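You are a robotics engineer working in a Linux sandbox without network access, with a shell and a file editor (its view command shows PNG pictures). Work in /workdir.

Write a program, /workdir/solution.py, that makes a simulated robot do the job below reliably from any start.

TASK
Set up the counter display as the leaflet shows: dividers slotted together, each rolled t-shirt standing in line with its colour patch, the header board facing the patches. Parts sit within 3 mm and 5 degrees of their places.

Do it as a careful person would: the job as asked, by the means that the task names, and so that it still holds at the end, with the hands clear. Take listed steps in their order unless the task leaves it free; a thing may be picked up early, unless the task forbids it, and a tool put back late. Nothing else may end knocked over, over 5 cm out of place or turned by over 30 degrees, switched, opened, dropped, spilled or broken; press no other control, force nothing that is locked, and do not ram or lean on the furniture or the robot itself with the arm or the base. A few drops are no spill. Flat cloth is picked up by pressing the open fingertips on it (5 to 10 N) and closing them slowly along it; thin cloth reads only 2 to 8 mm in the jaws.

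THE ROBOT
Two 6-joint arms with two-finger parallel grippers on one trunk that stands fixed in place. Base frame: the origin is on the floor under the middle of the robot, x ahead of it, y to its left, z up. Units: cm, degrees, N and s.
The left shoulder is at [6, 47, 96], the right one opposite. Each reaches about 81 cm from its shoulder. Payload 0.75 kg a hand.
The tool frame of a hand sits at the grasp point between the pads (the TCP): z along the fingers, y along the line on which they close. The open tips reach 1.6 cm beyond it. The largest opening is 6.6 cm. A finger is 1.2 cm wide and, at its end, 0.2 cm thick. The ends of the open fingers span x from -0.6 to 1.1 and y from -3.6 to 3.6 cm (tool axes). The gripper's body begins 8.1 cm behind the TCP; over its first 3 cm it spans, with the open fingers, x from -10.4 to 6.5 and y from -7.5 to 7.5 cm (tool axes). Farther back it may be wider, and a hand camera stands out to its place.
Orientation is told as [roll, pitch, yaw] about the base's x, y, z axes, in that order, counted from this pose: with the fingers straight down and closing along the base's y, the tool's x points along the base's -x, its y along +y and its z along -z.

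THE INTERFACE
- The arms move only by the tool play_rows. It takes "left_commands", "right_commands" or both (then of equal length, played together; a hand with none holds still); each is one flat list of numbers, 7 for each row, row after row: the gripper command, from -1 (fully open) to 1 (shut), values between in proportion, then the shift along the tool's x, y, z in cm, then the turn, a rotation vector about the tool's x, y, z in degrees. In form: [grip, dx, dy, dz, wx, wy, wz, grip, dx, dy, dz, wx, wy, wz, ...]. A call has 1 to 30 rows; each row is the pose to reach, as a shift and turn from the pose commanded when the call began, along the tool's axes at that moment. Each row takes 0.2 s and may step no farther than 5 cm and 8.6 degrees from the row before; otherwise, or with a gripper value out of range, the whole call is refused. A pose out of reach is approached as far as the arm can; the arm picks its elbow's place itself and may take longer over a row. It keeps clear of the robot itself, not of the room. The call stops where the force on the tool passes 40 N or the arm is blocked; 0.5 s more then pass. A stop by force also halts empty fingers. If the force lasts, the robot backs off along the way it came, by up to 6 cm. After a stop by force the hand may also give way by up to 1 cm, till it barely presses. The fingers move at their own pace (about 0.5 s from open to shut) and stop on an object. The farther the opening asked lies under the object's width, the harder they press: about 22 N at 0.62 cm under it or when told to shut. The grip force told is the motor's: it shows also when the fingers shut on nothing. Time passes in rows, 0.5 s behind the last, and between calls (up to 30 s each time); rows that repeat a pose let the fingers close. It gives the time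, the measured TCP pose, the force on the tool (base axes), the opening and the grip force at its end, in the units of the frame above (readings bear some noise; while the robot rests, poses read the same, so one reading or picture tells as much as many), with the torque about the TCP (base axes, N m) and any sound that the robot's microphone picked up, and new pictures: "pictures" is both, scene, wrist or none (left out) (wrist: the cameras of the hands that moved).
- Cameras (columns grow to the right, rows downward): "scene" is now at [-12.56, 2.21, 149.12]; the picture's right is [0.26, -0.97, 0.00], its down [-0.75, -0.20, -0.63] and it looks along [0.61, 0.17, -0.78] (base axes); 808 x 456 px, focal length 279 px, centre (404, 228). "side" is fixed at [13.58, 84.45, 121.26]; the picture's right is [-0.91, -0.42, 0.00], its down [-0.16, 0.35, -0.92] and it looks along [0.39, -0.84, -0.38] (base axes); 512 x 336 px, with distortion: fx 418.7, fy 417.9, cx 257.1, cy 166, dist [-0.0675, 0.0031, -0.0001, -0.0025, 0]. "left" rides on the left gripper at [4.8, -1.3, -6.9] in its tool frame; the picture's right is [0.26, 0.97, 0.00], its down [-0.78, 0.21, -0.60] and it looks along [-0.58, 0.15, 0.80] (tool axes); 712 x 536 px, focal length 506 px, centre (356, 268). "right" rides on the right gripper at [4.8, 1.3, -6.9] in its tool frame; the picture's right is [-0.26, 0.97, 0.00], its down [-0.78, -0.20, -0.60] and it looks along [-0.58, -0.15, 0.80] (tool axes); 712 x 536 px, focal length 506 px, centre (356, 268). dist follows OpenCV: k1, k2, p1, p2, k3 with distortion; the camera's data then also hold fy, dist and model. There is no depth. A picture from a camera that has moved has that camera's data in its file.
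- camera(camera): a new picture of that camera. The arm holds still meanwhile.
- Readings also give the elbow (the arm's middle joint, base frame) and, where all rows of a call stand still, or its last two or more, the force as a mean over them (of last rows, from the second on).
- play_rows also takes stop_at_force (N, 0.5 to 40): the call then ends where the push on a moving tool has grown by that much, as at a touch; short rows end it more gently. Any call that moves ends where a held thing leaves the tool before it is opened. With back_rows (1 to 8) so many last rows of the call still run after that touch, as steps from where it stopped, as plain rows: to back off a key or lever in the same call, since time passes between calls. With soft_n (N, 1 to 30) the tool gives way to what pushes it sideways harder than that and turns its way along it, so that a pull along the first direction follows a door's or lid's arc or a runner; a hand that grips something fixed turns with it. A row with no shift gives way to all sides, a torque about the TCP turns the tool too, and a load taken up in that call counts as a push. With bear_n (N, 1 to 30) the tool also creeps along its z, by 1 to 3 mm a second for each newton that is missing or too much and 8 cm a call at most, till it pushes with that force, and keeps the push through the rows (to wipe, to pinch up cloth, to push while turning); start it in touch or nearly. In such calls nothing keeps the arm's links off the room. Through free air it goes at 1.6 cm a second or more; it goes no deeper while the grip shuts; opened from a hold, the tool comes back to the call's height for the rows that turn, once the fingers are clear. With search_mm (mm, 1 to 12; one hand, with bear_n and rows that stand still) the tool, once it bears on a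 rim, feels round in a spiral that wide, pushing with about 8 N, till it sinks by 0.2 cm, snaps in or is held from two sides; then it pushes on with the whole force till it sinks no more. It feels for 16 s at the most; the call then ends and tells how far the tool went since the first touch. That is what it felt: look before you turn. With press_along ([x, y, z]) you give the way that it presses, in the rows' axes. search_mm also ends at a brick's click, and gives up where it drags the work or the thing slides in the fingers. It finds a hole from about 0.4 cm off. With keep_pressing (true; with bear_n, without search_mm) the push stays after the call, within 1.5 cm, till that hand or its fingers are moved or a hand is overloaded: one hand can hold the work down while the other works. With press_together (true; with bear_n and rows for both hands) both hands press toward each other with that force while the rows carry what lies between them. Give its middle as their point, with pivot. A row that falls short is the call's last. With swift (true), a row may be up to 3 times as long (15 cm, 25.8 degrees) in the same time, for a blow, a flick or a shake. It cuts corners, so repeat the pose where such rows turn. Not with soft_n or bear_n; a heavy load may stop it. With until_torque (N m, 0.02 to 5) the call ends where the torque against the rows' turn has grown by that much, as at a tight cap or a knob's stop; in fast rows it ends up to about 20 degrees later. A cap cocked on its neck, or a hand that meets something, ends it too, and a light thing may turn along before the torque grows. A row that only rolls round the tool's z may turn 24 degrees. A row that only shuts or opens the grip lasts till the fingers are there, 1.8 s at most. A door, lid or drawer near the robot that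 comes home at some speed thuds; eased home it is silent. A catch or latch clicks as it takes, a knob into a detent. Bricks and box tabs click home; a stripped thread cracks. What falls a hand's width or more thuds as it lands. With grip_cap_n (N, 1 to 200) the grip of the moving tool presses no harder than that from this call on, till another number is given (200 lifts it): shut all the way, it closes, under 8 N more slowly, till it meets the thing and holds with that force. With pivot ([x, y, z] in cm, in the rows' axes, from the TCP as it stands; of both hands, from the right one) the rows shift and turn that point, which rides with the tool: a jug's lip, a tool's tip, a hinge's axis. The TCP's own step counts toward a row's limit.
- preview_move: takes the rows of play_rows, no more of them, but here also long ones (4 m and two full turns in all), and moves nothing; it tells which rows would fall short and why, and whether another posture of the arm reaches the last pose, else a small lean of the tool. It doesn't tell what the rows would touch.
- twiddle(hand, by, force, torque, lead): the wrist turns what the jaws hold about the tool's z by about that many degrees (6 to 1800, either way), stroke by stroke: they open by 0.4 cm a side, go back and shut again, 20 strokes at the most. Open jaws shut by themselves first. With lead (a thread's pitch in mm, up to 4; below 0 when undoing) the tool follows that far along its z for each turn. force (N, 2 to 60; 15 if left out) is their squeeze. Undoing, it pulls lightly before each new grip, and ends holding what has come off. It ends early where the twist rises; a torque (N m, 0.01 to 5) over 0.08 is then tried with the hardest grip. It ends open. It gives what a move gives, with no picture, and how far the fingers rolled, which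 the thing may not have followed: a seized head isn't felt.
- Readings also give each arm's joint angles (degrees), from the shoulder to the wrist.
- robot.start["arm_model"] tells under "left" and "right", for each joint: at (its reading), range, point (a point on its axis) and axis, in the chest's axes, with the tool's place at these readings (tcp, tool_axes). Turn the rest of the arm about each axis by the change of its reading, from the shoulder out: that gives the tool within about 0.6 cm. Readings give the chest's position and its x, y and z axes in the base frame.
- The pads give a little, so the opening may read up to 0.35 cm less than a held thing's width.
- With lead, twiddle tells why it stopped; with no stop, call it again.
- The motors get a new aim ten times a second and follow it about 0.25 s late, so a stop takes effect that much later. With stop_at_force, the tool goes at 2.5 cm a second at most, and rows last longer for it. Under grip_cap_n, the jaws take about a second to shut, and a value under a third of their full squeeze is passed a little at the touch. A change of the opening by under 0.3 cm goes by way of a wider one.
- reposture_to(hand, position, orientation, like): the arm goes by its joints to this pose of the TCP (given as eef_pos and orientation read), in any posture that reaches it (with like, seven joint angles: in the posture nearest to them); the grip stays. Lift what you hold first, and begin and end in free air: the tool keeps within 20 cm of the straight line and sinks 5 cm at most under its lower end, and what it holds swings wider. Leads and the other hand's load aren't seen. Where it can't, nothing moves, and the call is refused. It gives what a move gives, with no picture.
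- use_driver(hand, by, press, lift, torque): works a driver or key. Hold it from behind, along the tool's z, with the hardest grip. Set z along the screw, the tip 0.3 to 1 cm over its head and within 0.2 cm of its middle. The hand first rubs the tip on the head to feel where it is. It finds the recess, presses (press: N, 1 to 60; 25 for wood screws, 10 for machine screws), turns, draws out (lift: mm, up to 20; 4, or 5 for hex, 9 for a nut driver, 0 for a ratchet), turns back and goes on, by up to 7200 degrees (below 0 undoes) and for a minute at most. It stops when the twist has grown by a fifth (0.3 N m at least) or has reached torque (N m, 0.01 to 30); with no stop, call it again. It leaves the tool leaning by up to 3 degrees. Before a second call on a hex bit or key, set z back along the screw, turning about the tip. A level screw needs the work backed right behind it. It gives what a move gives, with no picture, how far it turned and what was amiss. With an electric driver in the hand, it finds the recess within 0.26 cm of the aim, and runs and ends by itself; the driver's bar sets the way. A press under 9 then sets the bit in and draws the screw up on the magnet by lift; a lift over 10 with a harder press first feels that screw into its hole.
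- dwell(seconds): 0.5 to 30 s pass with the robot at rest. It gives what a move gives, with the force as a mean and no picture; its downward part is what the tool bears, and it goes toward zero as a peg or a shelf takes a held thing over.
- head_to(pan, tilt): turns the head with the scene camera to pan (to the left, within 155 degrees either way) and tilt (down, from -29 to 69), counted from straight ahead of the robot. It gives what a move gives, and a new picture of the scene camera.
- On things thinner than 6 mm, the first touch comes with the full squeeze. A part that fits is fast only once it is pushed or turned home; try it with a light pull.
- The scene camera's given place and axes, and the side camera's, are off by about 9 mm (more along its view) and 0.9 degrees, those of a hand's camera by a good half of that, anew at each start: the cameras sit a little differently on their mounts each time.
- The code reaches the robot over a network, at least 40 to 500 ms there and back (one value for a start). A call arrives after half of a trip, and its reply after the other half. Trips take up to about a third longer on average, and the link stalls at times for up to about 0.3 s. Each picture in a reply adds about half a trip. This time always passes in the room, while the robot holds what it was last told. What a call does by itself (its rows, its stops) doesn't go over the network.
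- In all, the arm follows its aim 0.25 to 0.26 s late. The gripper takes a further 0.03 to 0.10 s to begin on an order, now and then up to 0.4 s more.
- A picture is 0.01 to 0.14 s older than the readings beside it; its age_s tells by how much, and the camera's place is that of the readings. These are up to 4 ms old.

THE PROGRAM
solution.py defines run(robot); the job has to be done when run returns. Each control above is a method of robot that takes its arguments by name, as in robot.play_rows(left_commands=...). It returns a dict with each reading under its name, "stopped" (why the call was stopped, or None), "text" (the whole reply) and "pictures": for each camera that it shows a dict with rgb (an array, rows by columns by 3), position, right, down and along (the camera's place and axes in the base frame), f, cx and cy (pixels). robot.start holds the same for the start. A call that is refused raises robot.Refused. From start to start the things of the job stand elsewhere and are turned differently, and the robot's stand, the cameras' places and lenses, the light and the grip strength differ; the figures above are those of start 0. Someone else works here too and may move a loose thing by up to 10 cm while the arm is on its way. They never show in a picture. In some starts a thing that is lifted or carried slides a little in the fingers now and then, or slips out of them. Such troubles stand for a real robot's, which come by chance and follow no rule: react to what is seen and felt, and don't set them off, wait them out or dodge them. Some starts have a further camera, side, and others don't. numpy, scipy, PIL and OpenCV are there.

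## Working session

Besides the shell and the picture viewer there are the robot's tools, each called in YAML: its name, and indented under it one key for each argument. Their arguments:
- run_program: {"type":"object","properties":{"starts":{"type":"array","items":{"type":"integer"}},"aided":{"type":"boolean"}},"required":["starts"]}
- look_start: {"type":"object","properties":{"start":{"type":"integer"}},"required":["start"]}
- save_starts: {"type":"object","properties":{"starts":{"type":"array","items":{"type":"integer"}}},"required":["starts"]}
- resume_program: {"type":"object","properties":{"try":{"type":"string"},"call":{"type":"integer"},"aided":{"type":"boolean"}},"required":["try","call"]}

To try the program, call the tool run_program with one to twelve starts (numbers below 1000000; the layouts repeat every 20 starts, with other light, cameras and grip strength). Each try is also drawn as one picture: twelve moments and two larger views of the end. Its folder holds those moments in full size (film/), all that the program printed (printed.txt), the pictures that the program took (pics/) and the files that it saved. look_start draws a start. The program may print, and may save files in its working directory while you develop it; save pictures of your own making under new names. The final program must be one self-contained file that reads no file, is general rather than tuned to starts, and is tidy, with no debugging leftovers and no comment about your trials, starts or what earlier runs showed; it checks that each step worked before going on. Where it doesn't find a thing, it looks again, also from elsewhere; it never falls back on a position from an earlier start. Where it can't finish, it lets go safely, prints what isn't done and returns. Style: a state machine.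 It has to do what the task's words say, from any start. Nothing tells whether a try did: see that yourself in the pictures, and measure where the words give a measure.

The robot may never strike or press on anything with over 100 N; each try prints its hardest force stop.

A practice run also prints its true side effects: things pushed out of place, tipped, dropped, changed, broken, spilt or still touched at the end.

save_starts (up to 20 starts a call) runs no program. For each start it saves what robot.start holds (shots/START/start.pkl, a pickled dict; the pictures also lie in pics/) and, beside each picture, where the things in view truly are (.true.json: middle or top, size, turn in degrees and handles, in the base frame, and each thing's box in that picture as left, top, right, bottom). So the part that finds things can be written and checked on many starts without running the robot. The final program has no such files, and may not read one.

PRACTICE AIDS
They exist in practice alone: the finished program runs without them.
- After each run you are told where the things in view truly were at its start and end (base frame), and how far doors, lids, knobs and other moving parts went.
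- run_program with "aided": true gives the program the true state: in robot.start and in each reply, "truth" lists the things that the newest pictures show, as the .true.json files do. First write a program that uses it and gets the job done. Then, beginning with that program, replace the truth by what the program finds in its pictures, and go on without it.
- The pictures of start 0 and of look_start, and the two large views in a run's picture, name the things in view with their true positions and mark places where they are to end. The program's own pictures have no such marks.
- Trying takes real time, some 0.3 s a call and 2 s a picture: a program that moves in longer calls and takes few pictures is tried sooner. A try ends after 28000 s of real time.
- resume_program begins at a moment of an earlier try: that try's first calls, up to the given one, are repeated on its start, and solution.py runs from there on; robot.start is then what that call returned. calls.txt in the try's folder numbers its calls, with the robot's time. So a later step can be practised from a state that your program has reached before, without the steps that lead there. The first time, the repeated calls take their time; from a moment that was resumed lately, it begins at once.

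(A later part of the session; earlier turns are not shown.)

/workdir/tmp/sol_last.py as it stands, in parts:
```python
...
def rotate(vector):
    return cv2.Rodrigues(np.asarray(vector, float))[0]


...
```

run_program:
  starts: [101,102,103,104,105,106,107,108,109,110,111,112]

```text
start 101: the program ran to its end; ended at 1995 s after 546 calls; force stops 0; side effects: none; picture: runs/026_start101/film.png
truly, at the start (base frame, cm): long divider middle [43.7, 33.0, 78.0], turned -90.0 degrees; long divider middle [59.3, 33.0, 78.0], turned -90.0 degrees; short divider middle [38.5, 33.0, 78.0], turned -90.0 degrees; short divider middle [48.9, 33.0, 78.0], turned -90.0 degrees; short divider middle [54.1, 33.0, 78.0], turned -90.0 degrees; header board middle [64.5, 33.0, 83.4], turned -90.0 degrees; rolled pink t-shirt middle [61.5, -29.1, 79.7], turned -115.0 degrees; rolled pink t-shirt middle [61.5, -13.5, 79.7], turned -90.0 degrees; rolled pink t-shirt middle [61.5, -21.3, 79.7], turned -65.0 degrees; rolled yellow t-shirt middle [61.5, -36.9, 79.7], turned -40.0 degrees; rolled yellow t-shirt middle [41.5, -13.5, 79.7], turned -140.0 degrees; rolled yellow t-shirt middle [51.5, -29.1, 79.7], turned -115.0 degrees; rolled green t-shirt middle [41.5, -36.9, 79.7], turned -90.0 degrees; rolled green t-shirt middle [41.5, -29.1, 79.7], turned -65.0 degrees; rolled green t-shirt middle [51.5, -36.9, 79.7], turned -40.0 degrees; rolled blue t-shirt middle [41.5, -21.3, 79.7], turned -140.0 degrees
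truly, at the end (base frame, cm): long divider middle [54.0, 3.9, 78.6], turned -90.0 degrees; long divider middle [48.7, 4.0, 78.6], turned -90.0 degrees; short divider middle [51.3, -1.4, 78.6], turned -1.0 degrees; short divider middle [51.3, 9.3, 78.6], turned -1.0 degrees; short divider middle [51.3, 4.0, 78.6], turned -2.0 degrees; header board middle [64.3, 32.0, 84.3], turned -88.0 degrees; rolled pink t-shirt middle [56.5, 11.7, 80.3], turned -77.0 degrees; rolled pink t-shirt middle [45.9, 12.0, 80.3], turned -110.0 degrees; rolled pink t-shirt middle [51.4, 12.0, 80.3], turned -16.0 degrees; rolled yellow t-shirt middle [51.2, 6.6, 80.3], turned -49.0 degrees; rolled yellow t-shirt middle [56.5, 6.5, 80.3], turned -165.0 degrees; rolled yellow t-shirt middle [45.9, 6.7, 80.3], turned -145.0 degrees; rolled green t-shirt middle [46.0, 1.3, 80.3], turned 0.0 degrees; rolled green t-shirt middle [51.2, 1.3, 80.3], turned -105.0 degrees; rolled green t-shirt middle [56.6, 1.4, 80.3], turned -71.0 degrees; rolled blue t-shirt middle [46.0, -3.9, 80.3], turned 169.0 degrees
t-shirt at (-5.5, 2.6) in the tray: it is 0.23 cm and 0.1 degrees off
header board at (7.8, 0.0) in the tray: the part catches on its way in
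header board at (7.8, 0.0) in the tray: the part catches on its way in
header board at (7.8, 0.0) in the tray: the part catches on its way in
header board at (7.8, 0.0) in the tray: the part catches on its way in
header board at (7.8, 0.0) in the tray: this grip no longer suits the place
header board at (7.8, 0.0) in the tray: a part is not where it was
Not done: header board at (7.8, 0.0) in the tray

start 102: the program ran to its end; ended at 1920 s after 497 calls; force stops 0; side effects: none; picture: runs/026_start102/film.png
truly, at the start (base frame, cm): long divider middle [43.7, 33.0, 78.0], turned -90.0 degrees; long divider middle [59.3, 33.0, 78.0], turned -90.0 degrees; short divider middle [38.5, 33.0, 78.0], turned -90.0 degrees; short divider middle [48.9, 33.0, 78.0], turned -90.0 degrees; short divider middle [54.1, 33.0, 78.0], turned -90.0 degrees; header board middle [64.5, 33.0, 83.4], turned -90.0 degrees; rolled pink t-shirt middle [61.5, -29.1, 79.7], turned -115.0 degrees; rolled pink t-shirt middle [61.5, -13.5, 79.7], turned -90.0 degrees; rolled pink t-shirt middle [61.5, -21.3, 79.7], turned -65.0 degrees; rolled yellow t-shirt middle [61.5, -36.9, 79.7], turned -40.0 degrees; rolled yellow t-shirt middle [41.5, -13.5, 79.7], turned -140.0 degrees; rolled yellow t-shirt middle [51.5, -29.1, 79.7], turned -115.0 degrees; rolled green t-shirt middle [41.5, -36.9, 79.7], turned -90.0 degrees; rolled green t-shirt middle [41.5, -29.1, 79.7], turned -65.0 degrees; rolled green t-shirt middle [51.5, -36.9, 79.7], turned -40.0 degrees; rolled blue t-shirt middle [41.5, -21.3, 79.7], turned -140.0 degrees
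truly, at the end (base frame, cm): long divider middle [53.9, 3.9, 78.6], turned -90.0 degrees; long divider middle [48.7, 3.9, 78.6], turned -90.0 degrees; short divider middle [51.3, 9.3, 78.6], turned 0.0 degrees; short divider middle [51.3, 4.0, 78.6], turned 0.0 degrees; short divider middle [51.3, -1.4, 78.6], turned 0.0 degrees; header board middle [59.3, 4.1, 84.0], turned -90.0 degrees; rolled pink t-shirt middle [56.7, 11.9, 80.3], turned -75.0 degrees; rolled pink t-shirt middle [46.1, 11.9, 80.3], turned -110.0 degrees; rolled pink t-shirt middle [51.3, 11.9, 80.3], turned -15.0 degrees; rolled yellow t-shirt middle [51.3, 6.7, 80.3], turned -61.0 degrees; rolled yellow t-shirt middle [56.6, 6.7, 80.3], turned -160.0 degrees; rolled yellow t-shirt middle [46.0, 6.7, 80.3], turned -145.0 degrees; rolled green t-shirt middle [51.3, 1.4, 80.3], turned -120.0 degrees; rolled green t-shirt middle [45.9, 1.4, 80.3], turned -95.0 degrees; rolled green t-shirt middle [56.6, 1.3, 80.3], turned -50.0 degrees; rolled blue t-shirt middle [45.8, -4.0, 80.3], turned 179.0 degrees
long divider at (2.4, 0.0) in the tray: stopped in row 12 (left hand): the held thing left the tool; the commanded pose is now the measured one

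start 103: the program ran to its end; ended at 1612 s after 470 calls; force stops 0; side effects: none; picture: runs/026_start103/film.png
truly, at the start (base frame, cm): long divider middle [43.7, 33.0, 78.0], turned -90.0 degrees; long divider middle [59.3, 33.0, 78.0], turned -90.0 degrees; short divider middle [38.5, 33.0, 78.0], turned -90.0 degrees; short divider middle [48.9, 33.0, 78.0], turned -90.0 degrees; short divider middle [54.1, 33.0, 78.0], turned -90.0 degrees; header board middle [64.5, 33.0, 83.4], turned -90.0 degrees; rolled pink t-shirt middle [61.5, -29.1, 79.7], turned -115.0 degrees; rolled pink t-shirt middle [61.5, -13.5, 79.7], turned -90.0 degrees; rolled pink t-shirt middle [61.5, -21.3, 79.7], turned -65.0 degrees; rolled yellow t-shirt middle [61.5, -36.9, 79.7], turned -40.0 degrees; rolled yellow t-shirt middle [41.5, -13.5, 79.7], turned -140.0 degrees; rolled yellow t-shirt middle [51.5, -29.1, 79.7], turned -115.0 degrees; rolled green t-shirt middle [41.5, -36.9, 79.7], turned -90.0 degrees; rolled green t-shirt middle [41.5, -29.1, 79.7], turned -65.0 degrees; rolled green t-shirt middle [51.5, -36.9, 79.7], turned -40.0 degrees; rolled blue t-shirt middle [41.5, -21.3, 79.7], turned -140.0 degrees
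truly, at the end (base frame, cm): long divider middle [53.8, 4.2, 78.6], turned -89.0 degrees; long divider middle [48.5, 4.1, 78.6], turned -89.0 degrees; short divider middle [51.2, -1.2, 78.6], turned 1.0 degrees; short divider middle [51.1, 9.5, 78.6], turned 1.0 degrees; short divider middle [51.1, 4.2, 78.6], turned 1.0 degrees; header board middle [59.1, 4.3, 84.0], turned -89.0 degrees; rolled pink t-shirt middle [56.4, 12.1, 80.3], turned -104.0 degrees; rolled pink t-shirt middle [45.8, 12.0, 80.3], turned -109.0 degrees; rolled pink t-shirt middle [51.2, 12.1, 80.3], turned -24.0 degrees; rolled yellow t-shirt middle [51.0, 6.8, 80.3], turned -59.0 degrees; rolled yellow t-shirt middle [56.2, 6.8, 80.3], turned -159.0 degrees; rolled yellow t-shirt middle [45.7, 6.6, 80.3], turned -134.0 degrees; rolled green t-shirt middle [45.9, 1.4, 80.3], turned -109.0 degrees; rolled green t-shirt middle [51.2, 1.6, 80.3], turned -94.0 degrees; rolled green t-shirt middle [56.4, 1.6, 80.3], turned -59.0 degrees; rolled blue t-shirt middle [45.9, -3.7, 80.3], turned -169.0 degrees

start 104: the program ran to its end; ended at 1852 s after 469 calls; force stops 0; side effects: none; picture: runs/026_start104/film.png
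truly, at the start (base frame, cm): long divider middle [43.7, 33.0, 78.0], turned -90.0 degrees; long divider middle [59.3, 33.0, 78.0], turned -90.0 degrees; short divider middle [38.5, 33.0, 78.0], turned -90.0 degrees; short divider middle [48.9, 33.0, 78.0], turned -90.0 degrees; short divider middle [54.1, 33.0, 78.0], turned -90.0 degrees; header board middle [64.5, 33.0, 83.4], turned -90.0 degrees; rolled pink t-shirt middle [61.5, -29.1, 79.7], turned -115.0 degrees; rolled pink t-shirt middle [61.5, -13.5, 79.7], turned -90.0 degrees; rolled pink t-shirt middle [61.5, -21.3, 79.7], turned -65.0 degrees; rolled yellow t-shirt middle [61.5, -36.9, 79.7], turned -40.0 degrees; rolled yellow t-shirt middle [41.5, -13.5, 79.7], turned -140.0 degrees; rolled yellow t-shirt middle [51.5, -29.1, 79.7], turned -115.0 degrees; rolled green t-shirt middle [41.5, -36.9, 79.7], turned -90.0 degrees; rolled green t-shirt middle [41.5, -29.1, 79.7], turned -65.0 degrees; rolled green t-shirt middle [51.5, -36.9, 79.7], turned -40.0 degrees; rolled blue t-shirt middle [41.5, -21.3, 79.7], turned -140.0 degrees
truly, at the end (base frame, cm): long divider middle [53.9, 4.0, 78.6], turned -90.0 degrees; long divider middle [48.6, 4.0, 78.6], turned -90.0 degrees; short divider middle [51.2, 9.3, 78.6], turned 0.0 degrees; short divider middle [51.2, 4.0, 78.6], turned 0.0 degrees; short divider middle [51.2, -1.3, 78.6], turned 0.0 degrees; header board middle [59.3, 4.1, 84.0], turned -90.0 degrees; rolled pink t-shirt middle [56.4, 12.0, 80.3], turned -86.0 degrees; rolled pink t-shirt middle [46.0, 12.0, 80.3], turned -109.0 degrees; rolled pink t-shirt middle [51.3, 12.0, 80.3], turned -25.0 degrees; rolled yellow t-shirt middle [51.2, 6.8, 80.3], turned -60.0 degrees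; rolled yellow t-shirt middle [56.4, 6.6, 80.3], turned -160.0 degrees; rolled yellow t-shirt middle [45.9, 6.6, 80.3], turned -145.0 degrees; rolled green t-shirt middle [51.2, 1.4, 80.3], turned -120.0 degrees; rolled green t-shirt middle [46.0, 1.3, 80.3], turned -95.0 degrees; rolled green t-shirt middle [56.6, 1.3, 80.3], turned -50.0 degrees; rolled blue t-shirt middle [46.0, -4.0, 80.3], turned -90.0 degrees
t-shirt at (5.1, 2.6) in the tray: it is 0.22 cm and 0.1 degrees off

start 105: the program ran to its end; ended at 1682 s after 459 calls; force stops 0; side effects: none; picture: runs/026_start105/film.png
truly, at the start (base frame, cm): long divider middle [43.7, 33.0, 78.0], turned -90.0 degrees; long divider middle [59.3, 33.0, 78.0], turned -90.0 degrees; short divider middle [38.5, 33.0, 78.0], turned -90.0 degrees; short divider middle [48.9, 33.0, 78.0], turned -90.0 degrees; short divider middle [54.1, 33.0, 78.0], turned -90.0 degrees; header board middle [64.5, 33.0, 83.4], turned -90.0 degrees; rolled pink t-shirt middle [61.5, -29.1, 79.7], turned -115.0 degrees; rolled pink t-shirt middle [61.5, -13.5, 79.7], turned -90.0 degrees; rolled pink t-shirt middle [61.5, -21.3, 79.7], turned -65.0 degrees; rolled yellow t-shirt middle [61.5, -36.9, 79.7], turned -40.0 degrees; rolled yellow t-shirt middle [41.5, -13.5, 79.7], turned -140.0 degrees; rolled yellow t-shirt middle [51.5, -29.1, 79.7], turned -115.0 degrees; rolled green t-shirt middle [41.5, -36.9, 79.7], turned -90.0 degrees; rolled green t-shirt middle [41.5, -29.1, 79.7], turned -65.0 degrees; rolled green t-shirt middle [51.5, -36.9, 79.7], turned -40.0 degrees; rolled blue t-shirt middle [41.5, -21.3, 79.7], turned -140.0 degrees
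truly, at the end (base frame, cm): long divider middle [53.9, 4.0, 78.6], turned -90.0 degrees; long divider middle [48.6, 4.0, 78.6], turned -90.0 degrees; short divider middle [51.2, 9.3, 78.6], turned 0.0 degrees; short divider middle [51.2, 4.0, 78.6], turned 0.0 degrees; short divider middle [51.2, -1.3, 78.6], turned -1.0 degrees; header board middle [59.3, 4.1, 84.0], turned -90.0 degrees; rolled pink t-shirt middle [56.6, 11.9, 80.3], turned -85.0 degrees; rolled pink t-shirt middle [45.9, 11.9, 80.3], turned -109.0 degrees; rolled pink t-shirt middle [51.3, 12.0, 80.3], turned -25.0 degrees; rolled yellow t-shirt middle [51.2, 6.8, 80.3], turned -40.0 degrees; rolled yellow t-shirt middle [56.5, 6.7, 80.3], turned -160.0 degrees; rolled yellow t-shirt middle [45.9, 6.7, 80.3], turned -145.0 degrees; rolled green t-shirt middle [45.9, 1.4, 80.3], turned 0.0 degrees; rolled green t-shirt middle [51.3, 1.3, 80.3], turned -96.0 degrees; rolled green t-shirt middle [56.4, 1.5, 80.3], turned -60.0 degrees; rolled blue t-shirt middle [45.9, -4.0, 80.3], turned -90.0 degrees

start 106: the program ran to its end; ended at 1654 s after 485 calls; force stops 0; side effects: none; picture: runs/026_start106/film.png
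truly, at the start (base frame, cm): long divider middle [43.7, 33.0, 78.0], turned -90.0 degrees; long divider middle [59.3, 33.0, 78.0], turned -90.0 degrees; short divider middle [38.5, 33.0, 78.0], turned -90.0 degrees; short divider middle [48.9, 33.0, 78.0], turned -90.0 degrees; short divider middle [54.1, 33.0, 78.0], turned -90.0 degrees; header board middle [64.5, 33.0, 83.4], turned -90.0 degrees; rolled pink t-shirt middle [61.5, -29.1, 79.7], turned -115.0 degrees; rolled pink t-shirt middle [61.5, -13.5, 79.7], turned -90.0 degrees; rolled pink t-shirt middle [61.5, -21.3, 79.7], turned -65.0 degrees; rolled yellow t-shirt middle [61.5, -36.9, 79.7], turned -40.0 degrees; rolled yellow t-shirt middle [41.5, -13.5, 79.7], turned -140.0 degrees; rolled yellow t-shirt middle [51.5, -29.1, 79.7], turned -115.0 degrees; rolled green t-shirt middle [41.5, -36.9, 79.7], turned -90.0 degrees; rolled green t-shirt middle [41.5, -29.1, 79.7], turned -65.0 degrees; rolled green t-shirt middle [51.5, -36.9, 79.7], turned -40.0 degrees; rolled blue t-shirt middle [41.5, -21.3, 79.7], turned -140.0 degrees
truly, at the end (base frame, cm): long divider middle [53.9, 4.0, 78.6], turned -90.0 degrees; long divider middle [48.6, 4.0, 78.6], turned -90.0 degrees; short divider middle [51.3, -1.3, 78.6], turned 0.0 degrees; short divider middle [51.2, 9.3, 78.6], turned 0.0 degrees; short divider middle [51.2, 4.0, 78.6], turned 0.0 degrees; header board middle [59.2, 4.2, 84.0], turned -90.0 degrees; rolled pink t-shirt middle [56.5, 11.9, 80.3], turned -64.0 degrees; rolled pink t-shirt middle [45.8, 12.0, 80.3], turned -109.0 degrees; rolled pink t-shirt middle [51.2, 11.9, 80.3], turned -14.0 degrees; rolled yellow t-shirt middle [51.0, 6.7, 80.3], turned -59.0 degrees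; rolled yellow t-shirt middle [56.5, 6.8, 80.3], turned -159.0 degrees; rolled yellow t-shirt middle [45.8, 6.7, 80.3], turned -144.0 degrees; rolled green t-shirt middle [45.8, 1.4, 80.3], turned 1.0 degrees; rolled green t-shirt middle [51.1, 1.5, 80.3], turned -94.0 degrees; rolled green t-shirt middle [56.5, 1.6, 80.3], turned -59.0 degrees; rolled blue t-shirt middle [46.0, -3.9, 80.3], turned -79.0 degrees

start 107: the program ran to its end; ended at 1939 s after 484 calls; force stops 0; side effects: none; picture: runs/026_start107/film.png
truly, at the start (base frame, cm): long divider middle [43.7, 33.0, 78.0], turned -90.0 degrees; long divider middle [59.3, 33.0, 78.0], turned -90.0 degrees; short divider middle [38.5, 33.0, 78.0], turned -90.0 degrees; short divider middle [48.9, 33.0, 78.0], turned -90.0 degrees; short divider middle [54.1, 33.0, 78.0], turned -90.0 degrees; header board middle [64.5, 33.0, 83.4], turned -90.0 degrees; rolled pink t-shirt middle [61.5, -29.1, 79.7], turned -115.0 degrees; rolled pink t-shirt middle [61.5, -13.5, 79.7], turned -90.0 degrees; rolled pink t-shirt middle [61.5, -21.3, 79.7], turned -65.0 degrees; rolled yellow t-shirt middle [61.5, -36.9, 79.7], turned -40.0 degrees; rolled yellow t-shirt middle [41.5, -13.5, 79.7], turned -140.0 degrees; rolled yellow t-shirt middle [51.5, -29.1, 79.7], turned -115.0 degrees; rolled green t-shirt middle [41.5, -36.9, 79.7], turned -90.0 degrees; rolled green t-shirt middle [41.5, -29.1, 79.7], turned -65.0 degrees; rolled green t-shirt middle [51.5, -36.9, 79.7], turned -40.0 degrees; rolled blue t-shirt middle [41.5, -21.3, 79.7], turned -140.0 degrees
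truly, at the end (base frame, cm): long divider middle [53.8, 4.1, 78.6], turned -90.0 degrees; long divider middle [48.5, 4.1, 78.6], turned -90.0 degrees; short divider middle [51.2, 9.4, 78.6], turned 0.0 degrees; short divider middle [51.2, 4.1, 78.6], turned 0.0 degrees; short divider middle [51.2, -1.2, 78.6], turned 0.0 degrees; header board middle [59.2, 4.2, 84.0], turned -90.0 degrees; rolled pink t-shirt middle [56.5, 12.0, 80.3], turned -75.0 degrees; rolled pink t-shirt middle [46.0, 12.0, 80.3], turned -110.0 degrees; rolled pink t-shirt middle [51.2, 12.0, 80.3], turned -15.0 degrees; rolled yellow t-shirt middle [51.1, 6.6, 80.3], turned -50.0 degrees; rolled yellow t-shirt middle [56.4, 6.9, 80.3], turned -160.0 degrees; rolled yellow t-shirt middle [45.9, 6.7, 80.3], turned -145.0 degrees; rolled green t-shirt middle [45.9, 1.5, 80.3], turned -120.0 degrees; rolled green t-shirt middle [51.1, 1.5, 80.3], turned -95.0 degrees; rolled green t-shirt middle [56.5, 1.5, 80.3], turned -60.0 degrees; rolled blue t-shirt middle [45.9, -4.0, 80.3], turned -90.0 degrees
header board at (7.8, 0.0) in the tray: the part catches on its way in

start 108: the program ran to its end; ended at 1744 s after 451 calls; force stops 0; side effects: none; picture: runs/026_start108/film.png
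truly, at the start (base frame, cm): long divider middle [43.7, 33.0, 78.0], turned -90.0 degrees; long divider middle [59.3, 33.0, 78.0], turned -90.0 degrees; short divider middle [38.5, 33.0, 78.0], turned -90.0 degrees; short divider middle [48.9, 33.0, 78.0], turned -90.0 degrees; short divider middle [54.1, 33.0, 78.0], turned -90.0 degrees; header board middle [64.5, 33.0, 83.4], turned -90.0 degrees; rolled pink t-shirt middle [61.5, -29.1, 79.7], turned -115.0 degrees; rolled pink t-shirt middle [61.5, -13.5, 79.7], turned -90.0 degrees; rolled pink t-shirt middle [61.5, -21.3, 79.7], turned -65.0 degrees; rolled yellow t-shirt middle [61.5, -36.9, 79.7], turned -40.0 degrees; rolled yellow t-shirt middle [41.5, -13.5, 79.7], turned -140.0 degrees; rolled yellow t-shirt middle [51.5, -29.1, 79.7], turned -115.0 degrees; rolled green t-shirt middle [41.5, -36.9, 79.7], turned -90.0 degrees; rolled green t-shirt middle [41.5, -29.1, 79.7], turned -65.0 degrees; rolled green t-shirt middle [51.5, -36.9, 79.7], turned -40.0 degrees; rolled blue t-shirt middle [41.5, -21.3, 79.7], turned -140.0 degrees
truly, at the end (base frame, cm): long divider middle [53.9, 4.1, 78.6], turned -90.0 degrees; long divider middle [48.6, 4.1, 78.6], turned -90.0 degrees; short divider middle [51.2, -1.2, 78.6], turned 0.0 degrees; short divider middle [51.2, 9.4, 78.6], turned 0.0 degrees; short divider middle [51.2, 4.1, 78.6], turned 0.0 degrees; header board middle [59.2, 4.2, 84.0], turned -90.0 degrees; rolled pink t-shirt middle [56.5, 12.0, 80.3], turned -85.0 degrees; rolled pink t-shirt middle [45.9, 12.1, 80.3], turned -109.0 degrees; rolled pink t-shirt middle [51.2, 12.0, 80.3], turned -24.0 degrees; rolled yellow t-shirt middle [51.1, 6.9, 80.3], turned -49.0 degrees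; rolled yellow t-shirt middle [56.4, 6.7, 80.3], turned -159.0 degrees; rolled yellow t-shirt middle [45.9, 6.8, 80.3], turned -123.0 degrees; rolled green t-shirt middle [46.0, 1.5, 80.3], turned -16.0 degrees; rolled green t-shirt middle [51.1, 1.4, 80.3], turned -84.0 degrees; rolled green t-shirt middle [56.5, 1.6, 80.3], turned -59.0 degrees; rolled blue t-shirt middle [45.9, -3.9, 80.3], turned -119.0 degrees

start 109: the program ran to its end; ended at 2644 s after 621 calls; force stops 0; side effects: none; picture: runs/026_start109/film.png
truly, at the start (base frame, cm): long divider middle [43.7, 33.0, 78.0], turned -90.0 degrees; long divider middle [59.3, 33.0, 78.0], turned -90.0 degrees; short divider middle [38.5, 33.0, 78.0], turned -90.0 degrees; short divider middle [48.9, 33.0, 78.0], turned -90.0 degrees; short divider middle [54.1, 33.0, 78.0], turned -90.0 degrees; header board middle [64.5, 33.0, 83.4], turned -90.0 degrees; rolled pink t-shirt middle [61.5, -29.1, 79.7], turned -115.0 degrees; rolled pink t-shirt middle [61.5, -13.5, 79.7], turned -90.0 degrees; rolled pink t-shirt middle [61.5, -21.3, 79.7], turned -65.0 degrees; rolled yellow t-shirt middle [61.5, -36.9, 79.7], turned -40.0 degrees; rolled yellow t-shirt middle [41.5, -13.5, 79.7], turned -140.0 degrees; rolled yellow t-shirt middle [51.5, -29.1, 79.7], turned -115.0 degrees; rolled green t-shirt middle [41.5, -36.9, 79.7], turned -90.0 degrees; rolled green t-shirt middle [41.5, -29.1, 79.7], turned -65.0 degrees; rolled green t-shirt middle [51.5, -36.9, 79.7], turned -40.0 degrees; rolled blue t-shirt middle [41.5, -21.3, 79.7], turned -140.0 degrees
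truly, at the end (base frame, cm): long divider middle [53.9, 4.1, 78.6], turned -90.0 degrees; long divider middle [48.6, 4.0, 78.6], turned -90.0 degrees; short divider middle [51.2, -1.2, 78.6], turned 0.0 degrees; short divider middle [51.2, 9.3, 78.6], turned 0.0 degrees; short divider middle [51.3, 4.1, 78.6], turned 1.0 degrees; header board middle [64.1, 35.0, 83.4], turned -90.0 degrees; rolled pink t-shirt middle [56.4, 12.1, 80.3], turned -75.0 degrees; rolled pink t-shirt middle [45.8, 11.9, 80.3], turned -110.0 degrees; rolled pink t-shirt middle [51.2, 12.0, 80.3], turned -16.0 degrees; rolled yellow t-shirt middle [51.1, 6.7, 80.3], turned -61.0 degrees; rolled yellow t-shirt middle [56.5, 6.9, 80.3], turned -164.0 degrees; rolled yellow t-shirt middle [45.9, 6.6, 80.3], turned -145.0 degrees; rolled green t-shirt middle [46.0, 1.3, 80.3], turned 0.0 degrees; rolled green t-shirt middle [51.1, 1.5, 80.3], turned -95.0 degrees; rolled green t-shirt middle [56.6, 1.3, 80.3], turned -60.0 degrees; rolled blue t-shirt middle [45.9, -4.0, 80.3], turned -90.0 degrees
short divider at (-0.2, -5.3) in the tray: no part is found that can be brought there
t-shirt at (5.1, 2.6) in the tray: stopped in row 8 (left hand): the held thing left the tool; the commanded pose is now the measured one
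t-shirt at (-0.2, 2.6) in the tray: stopped in row 7 (right hand): the held thing left the tool; the commanded pose is now the measured one
header board at (7.8, 0.0) in the tray: the part catches on its way in
header board at (7.8, 0.0) in the tray: the part catches on its way in
header board at (7.8, 0.0) in the tray: this grip no longer suits the place
header board at (7.8, 0.0) in the tray: a part is not where it was
header board at (7.8, 0.0) in the tray: no part is found that can be brought there
header board at (7.8, 0.0) in the tray: no part is found that can be brought there
Not done: header board at (7.8, 0.0) in the tray

start 110: the program ran to its end; ended at 1993 s after 511 calls; force stops 0; side effects: none; picture: runs/026_start110/film.png
truly, at the start (base frame, cm): long divider middle [43.7, 33.0, 78.0], turned -90.0 degrees; long divider middle [59.3, 33.0, 78.0], turned -90.0 degrees; short divider middle [38.5, 33.0, 78.0], turned -90.0 degrees; short divider middle [48.9, 33.0, 78.0], turned -90.0 degrees; short divider middle [54.1, 33.0, 78.0], turned -90.0 degrees; header board middle [64.5, 33.0, 83.4], turned -90.0 degrees; rolled pink t-shirt middle [61.5, -29.1, 79.7], turned -115.0 degrees; rolled pink t-shirt middle [61.5, -13.5, 79.7], turned -90.0 degrees; rolled pink t-shirt middle [61.5, -21.3, 79.7], turned -65.0 degrees; rolled yellow t-shirt middle [61.5, -36.9, 79.7], turned -40.0 degrees; rolled yellow t-shirt middle [41.5, -13.5, 79.7], turned -140.0 degrees; rolled yellow t-shirt middle [51.5, -29.1, 79.7], turned -115.0 degrees; rolled green t-shirt middle [41.5, -36.9, 79.7], turned -90.0 degrees; rolled green t-shirt middle [41.5, -29.1, 79.7], turned -65.0 degrees; rolled green t-shirt middle [51.5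, -36.9, 79.7], turned -40.0 degrees; rolled blue t-shirt middle [41.5, -21.3, 79.7], turned -140.0 degrees
truly, at the end (base frame, cm): long divider middle [53.9, 4.1, 78.6], turned -90.0 degrees; long divider middle [48.6, 4.0, 78.6], turned -90.0 degrees; short divider middle [51.3, 9.3, 78.6], turned 0.0 degrees; short divider middle [51.3, 4.0, 78.6], turned 0.0 degrees; short divider middle [51.2, -1.2, 78.6], turned 0.0 degrees; header board middle [59.3, 4.1, 84.0], turned -90.0 degrees; rolled pink t-shirt middle [56.4, 11.9, 80.3], turned -95.0 degrees; rolled pink t-shirt middle [45.9, 11.8, 80.3], turned -110.0 degrees; rolled pink t-shirt middle [51.2, 11.8, 80.3], turned -25.0 degrees; rolled yellow t-shirt middle [51.2, 6.7, 80.3], turned -51.0 degrees; rolled yellow t-shirt middle [56.6, 6.7, 80.3], turned -160.0 degrees; rolled yellow t-shirt middle [45.9, 6.7, 80.3], turned -134.0 degrees; rolled green t-shirt middle [51.2, 1.1, 80.3], turned -130.0 degrees; rolled green t-shirt middle [45.9, 1.3, 80.3], turned -106.0 degrees; rolled green t-shirt middle [56.5, 1.3, 80.3], turned -70.0 degrees; rolled blue t-shirt middle [46.0, -3.9, 80.3], turned -80.0 degrees
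short divider at (-0.2, 5.3) in the tray: the part catches on its way in
t-shirt at (-0.2, -2.6) in the tray: stopped in row 7 (right hand): the held thing left the tool; the commanded pose is now the measured one

start 111: the program ran to its end; ended at 1765 s after 459 calls; force stops 0; side effects: none; picture: runs/026_start111/film.png
truly, at the start (base frame, cm): long divider middle [43.7, 33.0, 78.0], turned -90.0 degrees; long divider middle [59.3, 33.0, 78.0], turned -90.0 degrees; short divider middle [38.5, 33.0, 78.0], turned -90.0 degrees; short divider middle [48.9, 33.0, 78.0], turned -90.0 degrees; short divider middle [54.1, 33.0, 78.0], turned -90.0 degrees; header board middle [64.5, 33.0, 83.4], turned -90.0 degrees; rolled pink t-shirt middle [61.5, -29.1, 79.7], turned -115.0 degrees; rolled pink t-shirt middle [61.5, -13.5, 79.7], turned -90.0 degrees; rolled pink t-shirt middle [61.5, -21.3, 79.7], turned -65.0 degrees; rolled yellow t-shirt middle [61.5, -36.9, 79.7], turned -40.0 degrees; rolled yellow t-shirt middle [41.5, -13.5, 79.7], turned -140.0 degrees; rolled yellow t-shirt middle [51.5, -29.1, 79.7], turned -115.0 degrees; rolled green t-shirt middle [41.5, -36.9, 79.7], turned -90.0 degrees; rolled green t-shirt middle [41.5, -29.1, 79.7], turned -65.0 degrees; rolled green t-shirt middle [51.5, -36.9, 79.7], turned -40.0 degrees; rolled blue t-shirt middle [41.5, -21.3, 79.7], turned -140.0 degrees
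truly, at the end (base frame, cm): long divider middle [53.9, 4.0, 78.6], turned -90.0 degrees; long divider middle [48.6, 4.0, 78.6], turned -90.0 degrees; short divider middle [51.2, -1.3, 78.6], turned 0.0 degrees; short divider middle [51.2, 9.4, 78.6], turned 0.0 degrees; short divider middle [51.2, 4.0, 78.6], turned 1.0 degrees; header board middle [59.3, 4.0, 84.0], turned -90.0 degrees; rolled pink t-shirt middle [56.6, 12.0, 80.3], turned -94.0 degrees; rolled pink t-shirt middle [45.9, 11.9, 80.3], turned -110.0 degrees; rolled pink t-shirt middle [51.2, 11.9, 80.3], turned -15.0 degrees; rolled yellow t-shirt middle [51.3, 6.7, 80.3], turned -60.0 degrees; rolled yellow t-shirt middle [56.5, 6.8, 80.3], turned -159.0 degrees; rolled yellow t-shirt middle [45.9, 6.7, 80.3], turned -135.0 degrees; rolled green t-shirt middle [46.0, 1.4, 80.3], turned 0.0 degrees; rolled green t-shirt middle [51.3, 1.4, 80.3], turned -105.0 degrees; rolled green t-shirt middle [56.5, 1.4, 80.3], turned -60.0 degrees; rolled blue t-shirt middle [46.0, -3.9, 80.3], turned -89.0 degrees

start 112: the program ran to its end; ended at 1619 s after 457 calls; force stops 0; side effects: none; picture: runs/026_start112/film.png
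truly, at the start (base frame, cm): long divider middle [43.7, 33.0, 78.0], turned -90.0 degrees; long divider middle [59.3, 33.0, 78.0], turned -90.0 degrees; short divider middle [38.5, 33.0, 78.0], turned -90.0 degrees; short divider middle [48.9, 33.0, 78.0], turned -90.0 degrees; short divider middle [54.1, 33.0, 78.0], turned -90.0 degrees; header board middle [64.5, 33.0, 83.4], turned -90.0 degrees; rolled pink t-shirt middle [61.5, -29.1, 79.7], turned -115.0 degrees; rolled pink t-shirt middle [61.5, -13.5, 79.7], turned -90.0 degrees; rolled pink t-shirt middle [61.5, -21.3, 79.7], turned -65.0 degrees; rolled yellow t-shirt middle [61.5, -36.9, 79.7], turned -40.0 degrees; rolled yellow t-shirt middle [41.5, -13.5, 79.7], turned -140.0 degrees; rolled yellow t-shirt middle [51.5, -29.1, 79.7], turned -115.0 degrees; rolled green t-shirt middle [41.5, -36.9, 79.7], turned -90.0 degrees; rolled green t-shirt middle [41.5, -29.1, 79.7], turned -65.0 degrees; rolled green t-shirt middle [51.5, -36.9, 79.7], turned -40.0 degrees; rolled blue t-shirt middle [41.5, -21.3, 79.7], turned -140.0 degrees
truly, at the end (base frame, cm): long divider middle [53.8, 4.1, 78.6], turned -90.0 degrees; long divider middle [48.5, 4.1, 78.6], turned -90.0 degrees; short divider middle [51.2, 9.4, 78.6], turned 0.0 degrees; short divider middle [51.2, 4.1, 78.6], turned 0.0 degrees; short divider middle [51.2, -1.3, 78.6], turned 0.0 degrees; header board middle [59.3, 4.2, 84.0], turned -90.0 degrees; rolled pink t-shirt middle [56.6, 12.0, 80.3], turned -64.0 degrees; rolled pink t-shirt middle [45.8, 12.1, 80.3], turned -110.0 degrees; rolled pink t-shirt middle [51.2, 12.1, 80.3], turned -15.0 degrees; rolled yellow t-shirt middle [51.1, 6.8, 80.3], turned -60.0 degrees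; rolled yellow t-shirt middle [56.5, 6.8, 80.3], turned -160.0 degrees; rolled yellow t-shirt middle [46.0, 6.8, 80.3], turned -145.0 degrees; rolled green t-shirt middle [45.9, 1.5, 80.3], turned -10.0 degrees; rolled green t-shirt middle [51.2, 1.3, 80.3], turned -105.0 degrees; rolled green t-shirt middle [56.4, 1.3, 80.3], turned -60.0 degrees; rolled blue t-shirt middle [45.9, -3.8, 80.3], turned -90.0 degrees
```

```bash
cd /workdir && ls runs/026_start101/pics | grep png | tail -42 | tr '\n' ' '; echo; ls runs/026_start109/pics | grep png | tail -110 | head -50 | tr '\n' ' '; echo; tail -n +440 runs/026_start101/calls.txt | cut -c1-40 | awk '{printf "%s:%s ", $1, $2}'; echo; grep -h "header" runs/01[4-8]_*/trace.txt | grep SETBACK | cut -c1-100 | sort | uniq -c | head -30; grep -l "SETBACK header" runs/01[4-8]_*/trace.txt
```

```text
489_right.png 492_left.png 494_left.png 497_right.png 498_left.png 499_right.png 505_left.png 506_right.png 509_left.png 511_left.png 514_right.png 516_left.png 517_right.png 522_left.png 523_right.png 526_left.png 528_left.png 532_right.png 533_left.png 535_left.png 536_left.png 538_left.png 540_right.png 541_right.png 543_right.png 545_left.png 550_right.png 551_left.png 556_right.png 559_right.png 560_left.png 566_right.png 570_right.png 571_left.png 577_right.png 580_right.png 581_left.png 587_right.png 590_right.png 594_right.png 604_left.png 605_left.png 
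439_right.png 442_left.png 444_left.png 447_right.png 448_left.png 449_right.png 455_left.png 456_right.png 459_left.png 462_left.png 465_right.png 466_left.png 468_right.png 474_left.png 475_right.png 478_left.png 480_left.png 483_right.png 484_left.png 485_right.png 491_left.png 492_right.png 495_left.png 497_left.png 502_right.png 503_left.png 505_right.png 512_left.png 513_right.png 517_left.png 519_left.png 522_right.png 523_left.png 524_right.png 530_left.png 531_right.png 534_left.png 536_left.png 541_right.png 542_left.png 543_right.png 549_left.png 550_right.png 553_left.png 555_left.png 558_right.png 560_left.png 561_right.png 566_left.png 567_right.png 
440:1637.0 441:1639.5 442:1640.5 443:1649.8 444:1653.4 445:1654.9 446:1657.4 447:1663.0 448:1665.1 449:1666.0 450:1668.8 451:1672.3 452:1675.2 453:1676.1 454:1680.2 455:1681.1 456:1683.2 457:1686.1 458:1688.6 459:1689.6 460:1698.2 461:1702.2 462:1703.7 463:1706.0 464:1712.6 465:1713.5 466:1716.1 467:1719.6 468:1722.5 469:1723.4 470:1727.4 471:1728.3 472:1732.4 473:1734.0 474:1736.8 475:1739.4 476:1740.4 477:1746.3 478:1748.4 479:1754.1 480:1759.3 481:1765.1 482:1770.5 483:1775.0 484:1780.4 485:1786.6 486:1791.6 487:1801.3 488:1805.5 489:1807.1 490:1809.6 491:1816.4 492:1817.4 493:1820.4 494:1823.7 495:1825.8 496:1827.9 497:1834.1 498:1835.0 499:1841.8 500:1845.2 501:1846.1 502:1848.9 503:1852.3 504:1854.6 505:1857.0 506:1859.1 507:1864.5 508:1865.4 509:1872.2 510:1875.7 511:1876.5 512:1879.4 513:1882.6 514:1884.7 515:1886.8 516:1889.2 517:1894.6 518:1895.5 519:1902.5 520:1905.9 521:1906.8 522:1909.7 523:1913.2 524:1915.3 525:1917.4 526:1919.6 527:1925.1 528:1926.0 529:1930.4 530:1935.0 531:1935.9 532:1941.4 533:1946.9 534:1950.3 535:1951.2 536:1958.6 537:1960.7 538:1962.8 539:1965.0 540:1967.1 541:1971.8 542:1973.7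 543:1976.9 544:1979.4 545:1987.0 546:1995.0 
      1 519 SETBACK header board at (7.8, 0.0) in the tray it is 0.26 cm and 0.8 degrees off
runs/017_start75/trace.txt
```

```bash
cd /workdir && python - <<'EOF'
import cv2, numpy as np
def sheet(run, names, out, cols=4, w=480):
    ims=[]
    for n in names:
        im=cv2.rotate(cv2.imread(f'runs/{run}/pics/{n}.png'),cv2.ROTATE_180); cv2.putText(im,n,(5,30),0,1,(255,255,255),2); ims.append(cv2.resize(im,(w,int(w*536/712))))
    while len(ims)%cols: ims.append(0*ims[0])
    cv2.imwrite(out,np.vstack([np.hstack(ims[i:i+cols]) for i in range(0,len(ims),cols)]))
sheet('026_start101','550_right 551_left 556_right 559_right 560_left 566_right 570_right 571_left 577_right 581_left 587_right 590_right'.split(),'tmp/h101.png')
EOF
ls runs/026_start109/pics | grep png | tail -62 | head -22 | tr '\n' ' '; grep -h -A14 "== plan.* he" runs/018_start8[12]/trace.txt | cut -c1-220
```

```text
566_left.png 567_right.png 570_left.png 572_left.png 577_right.png 578_left.png 580_left.png 581_left.png 583_left.png 585_right.png 586_right.png 587_right.png 590_left.png 596_right.png 597_left.png 603_right.png 606_right.png 607_left.png 613_right.png 615_right.png 628_left.png 629_left.png 427 == plan left he [64.32 32.60 74.86] -> [58.75 3.67 75.45] cost 8.24 tilt 60 grip [-0.00 4.80 14.71] yaw [-90.44 -90.23] str [59.30 57.14] q 63 35 60 93; 55 50 64 64;
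428  look 428 l cam 0.03 tr:0.85/162 sh:0.50/14 sh:0.62/13 sh:0.54/13 he:0.95/136 t-2:0.61/38 [-0.03 0.13 -0.03 0.06 -0.02 0.26] 1.3s
429   settle [-0.11 0.17 0.02 0.17 -0.04 -0.14] [-0.14 -0.29 0.43 -0.22 0.11 -0.31] [1.00 1.00 -1.00 1.00 -1.00 0.61]
430   settle [-0.17 0.00 -0.00 0.12 0.08 -0.36] [0.01 -0.25 0.43 -0.20 0.22 -0.26] [-1.00 -1.00 1.00 -1.00 1.00 -1.00]
431   settle [0.03 -0.02 -0.07 -0.09 -0.07 -0.07] [0.01 0.24 -0.28 0.09 0.06 -0.05] [0.36 -1.00 1.00 -1.00 1.00 -1.00]
434 carry -> align t=1633 w 0.20
435  look 435 r cam 0.00 tr:0.92/593 he*:0.93/159 [0.03 0.03 0.08 -0.05 0.05 0.08] 0.7s
436  look 436 l cam 0.01 he*:0.85/27 [-0.03 -0.04 0.07 0.05 0.02 -0.24] 0.2s
437   settle [-0.06 0.00 -0.19 -0.04 0.23 -0.12] [-0.01 0.13 0.15 0.16 0.08 -0.15] [-0.75 1.00 1.00 1.00 -1.00 -1.00]
439  look 439 r cam 0.00 tr:0.91/590 he*:0.92/108 [0.03 -0.04 0.10 0.23 -0.34 -0.00] 0.9s
439 down 4.67 lag 0.07 part [0.01 0.00 0.03 -0.18 0.07 -0.15] tray [51.06 3.69 74.85] -0.23 w 0.20
441  look 441 r cam 0.00 tr:0.91/591 he*:0.97/97 [0.02 -0.01 0.03 0.17 -0.10 0.07] 0.9s
441 down 3.17 lag -0.25 part [0.00 0.06 -0.32 0.24 -0.29 -0.27] tray [51.05 3.71 74.85] -0.22 w 0.20
443  look 443 r cam 0.00 tr:0.92/591 he*:0.95/93 t-0:0.61/31 [-0.04 -0.01 0.06 0.15 -0.56 0.06] 0.8s
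443 down 1.50 lag 0.20 part [0.09 -0.01 0.10 -0.50 -0.16 -0.15] tray [51.04 3.72 74.85] -0.21 w 0.20
--
482 == plan left he [64.66 33.12 75.27] -> [59.33 4.09 75.86] cost 9.63 tilt 60 grip [-0.00 4.80 14.71] yaw [-90.03 -89.96] str [59.77 57.79] q 65 30 58 95; 57 46 61 66;
483  look 483 l cam 0.02 tr:0.82/163 sh:0.47/15 he:0.93/138 [-0.10 -0.04 -0.01 0.27 0.05 0.67] 1.2s
484   settle [-0.03 0.00 0.02 0.07 -0.25 -0.27] [0.01 0.03 -0.12 -0.08 0.13 -0.27] [1.00 1.00 -1.00 1.00 -1.00 1.00]
487 carry -> align t=1904 w 0.20
488  look 488 r cam 0.00 tr:0.94/570 he*:0.90/231 [-0.03 -0.07 -0.03 -0.04 -0.15 -0.25] 0.7s
489  look 489 l cam 0.00 he*:0.91/34 [-0.00 0.01 0.02 -0.02 0.00 -0.18] 0.3s
490   settle [-0.01 -0.13 0.62 -0.55 -0.43 -0.51] [0.00 0.14 -1.13 0.29 0.66 0.06] [-0.61 1.00 1.00 1.00 -1.00 -1.00]
491   settle [-0.13 -0.02 0.33 -0.20 -0.24 -0.50] [-0.00 -0.18 -0.17 0.15 0.46 -0.24] [0.06 1.00 -1.00 1.00 1.00 1.00]
492   settle [-0.06 -0.04 -0.28 -0.06 0.40 -0.14] [0.01 0.29 0.01 0.21 0.15 -0.04] [-0.04 -1.00 -1.00 1.00 1.00 -1.00]
493   settle [0.08 0.00 -0.17 0.04 -0.13 0.10] [-0.00 0.13 0.06 0.00 -0.24 -0.21] [0.14 1.00 0.38 1.00 1.00 -0.88]
495  look 495 r cam 0.00 tr:0.93/556 he*:0.91/153 [-0.05 -0.01 0.00 -0.00 0.00 -0.00] [0.16 0.01 0.03 -0.02 0.15 0.03] 0.7s
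495 down 4.67 lag -0.20 part [0.12 0.06 -0.23 0.17 -0.05 0.05] tray [51.63 4.08 75.26] -0.02 w 0.20
497  look 497 r cam 0.00 tr:0.94/556 he*:0.86/139 t-0:0.61/31 [0.06 0.01 -0.07 0.07 0.31 0.09] 0.6s
497 down 3.17 lag -0.10 part [0.14 0.13 -0.18 0.40 -0.14 0.05] tray [51.61 4.08 75.26] -0.01 w 0.20
499  look 499 r cam 0.00 tr:0.93/556 he*:0.91/127 [0.00 0.01 -0.03 -0.02 -0.01 0.02] 0.6s
```

View /workdir/tmp/h101.png

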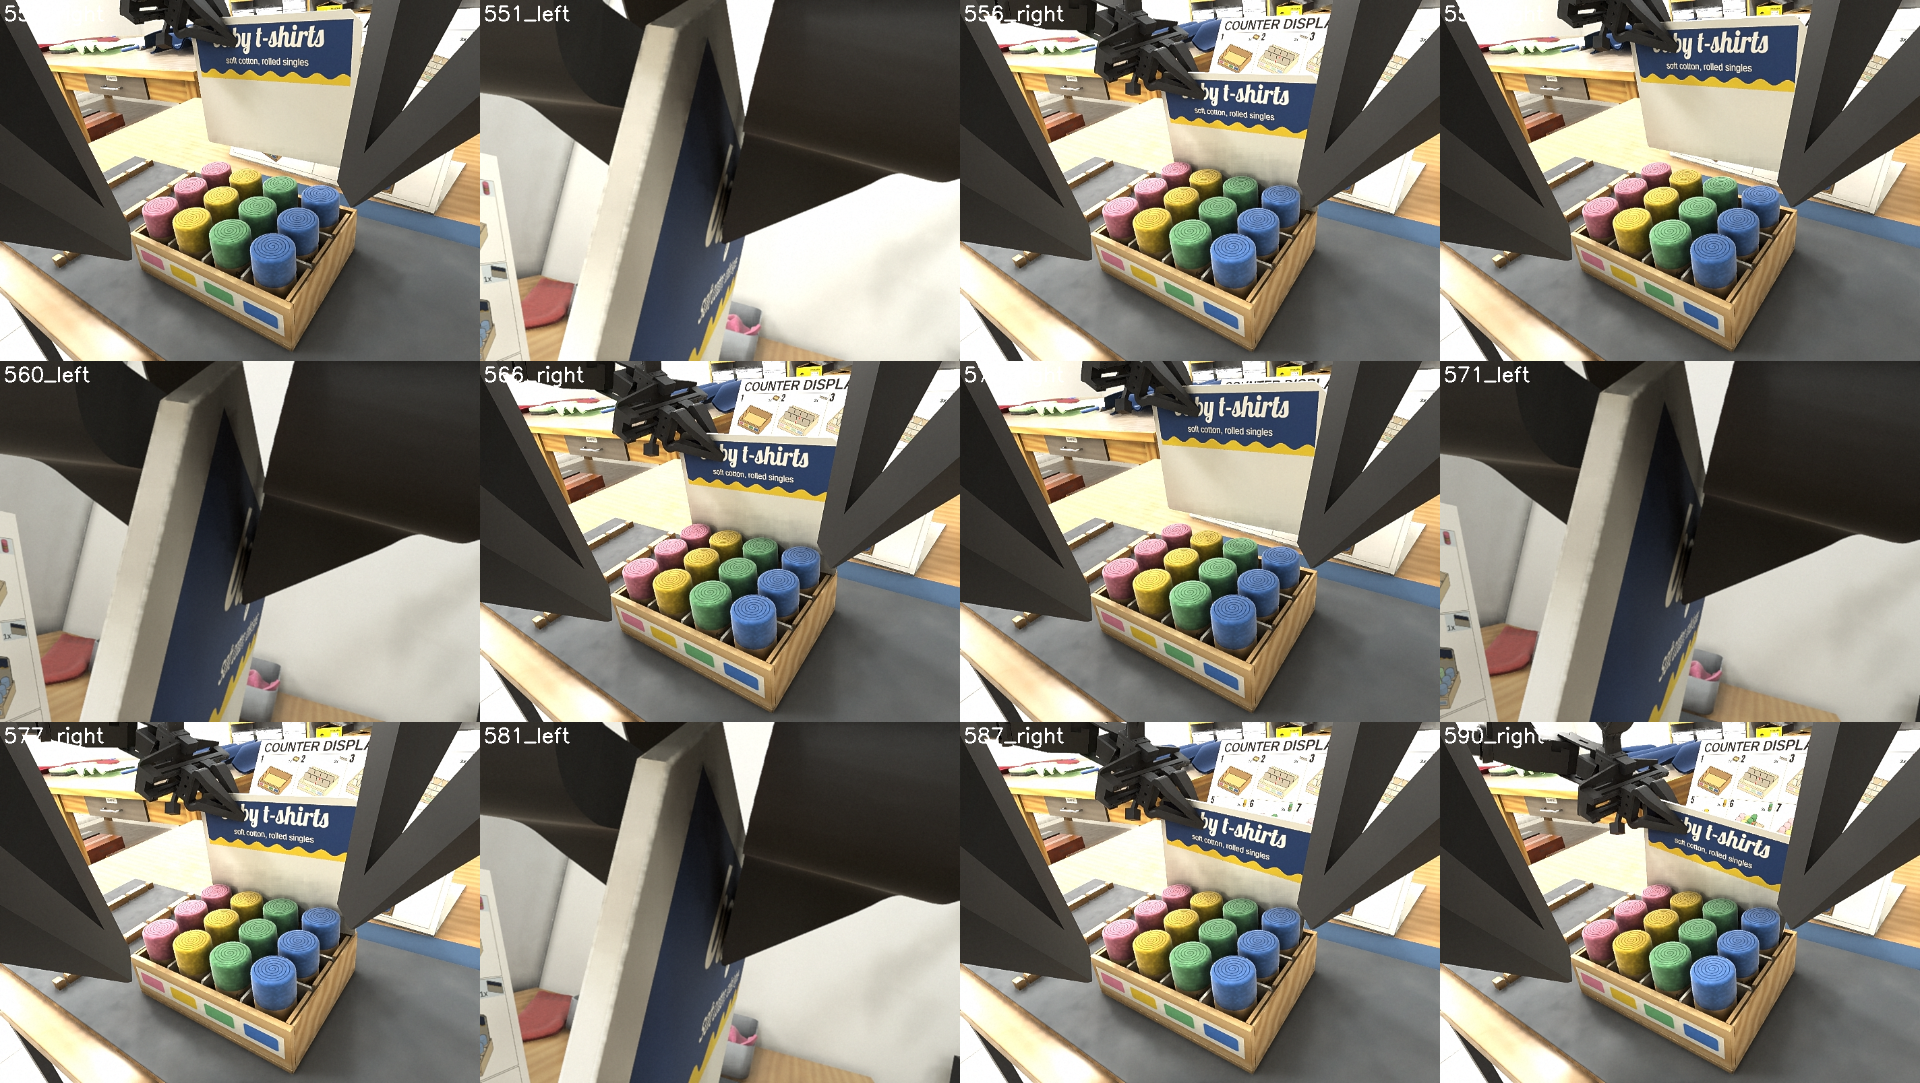

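```bash
cd /workdir && python - <<'EOF'
import cv2, numpy as np
def sheet(items, out, cols=4, w=480):
    ims=[]
    for run,n,box in items:
        im=cv2.rotate(cv2.imread(f'runs/{run}/pics/{n}.png'),cv2.ROTATE_180)
        if box: im=im[box[1]:box[3],box[0]:box[2]]
        im=cv2.resize(im,(w,int(w*536/712)),interpolation=cv2.INTER_CUBIC); cv2.putText(im,n,(5,30),0,1,(0,0,255),2); ims.append(im)
    while len(ims)%cols: ims.append(0*ims[0])
    cv2.imwrite(out,np.vstack([np.hstack(ims[i:i+cols]) for i in range(0,len(ims),cols)]))
a='026_start101'; b='026_start109'
sheet([(a,n,None) for n in '535_left 536_left 538_left 541_right 543_right 594_right 604_left 605_left'.split()]+[(b,n,None) for n in '596_right 603_right 606_right 613_right 615_right 581_left 628_left 629_left'.split()],'tmp/h2.png')
EOF
```

```text
(no output)
```

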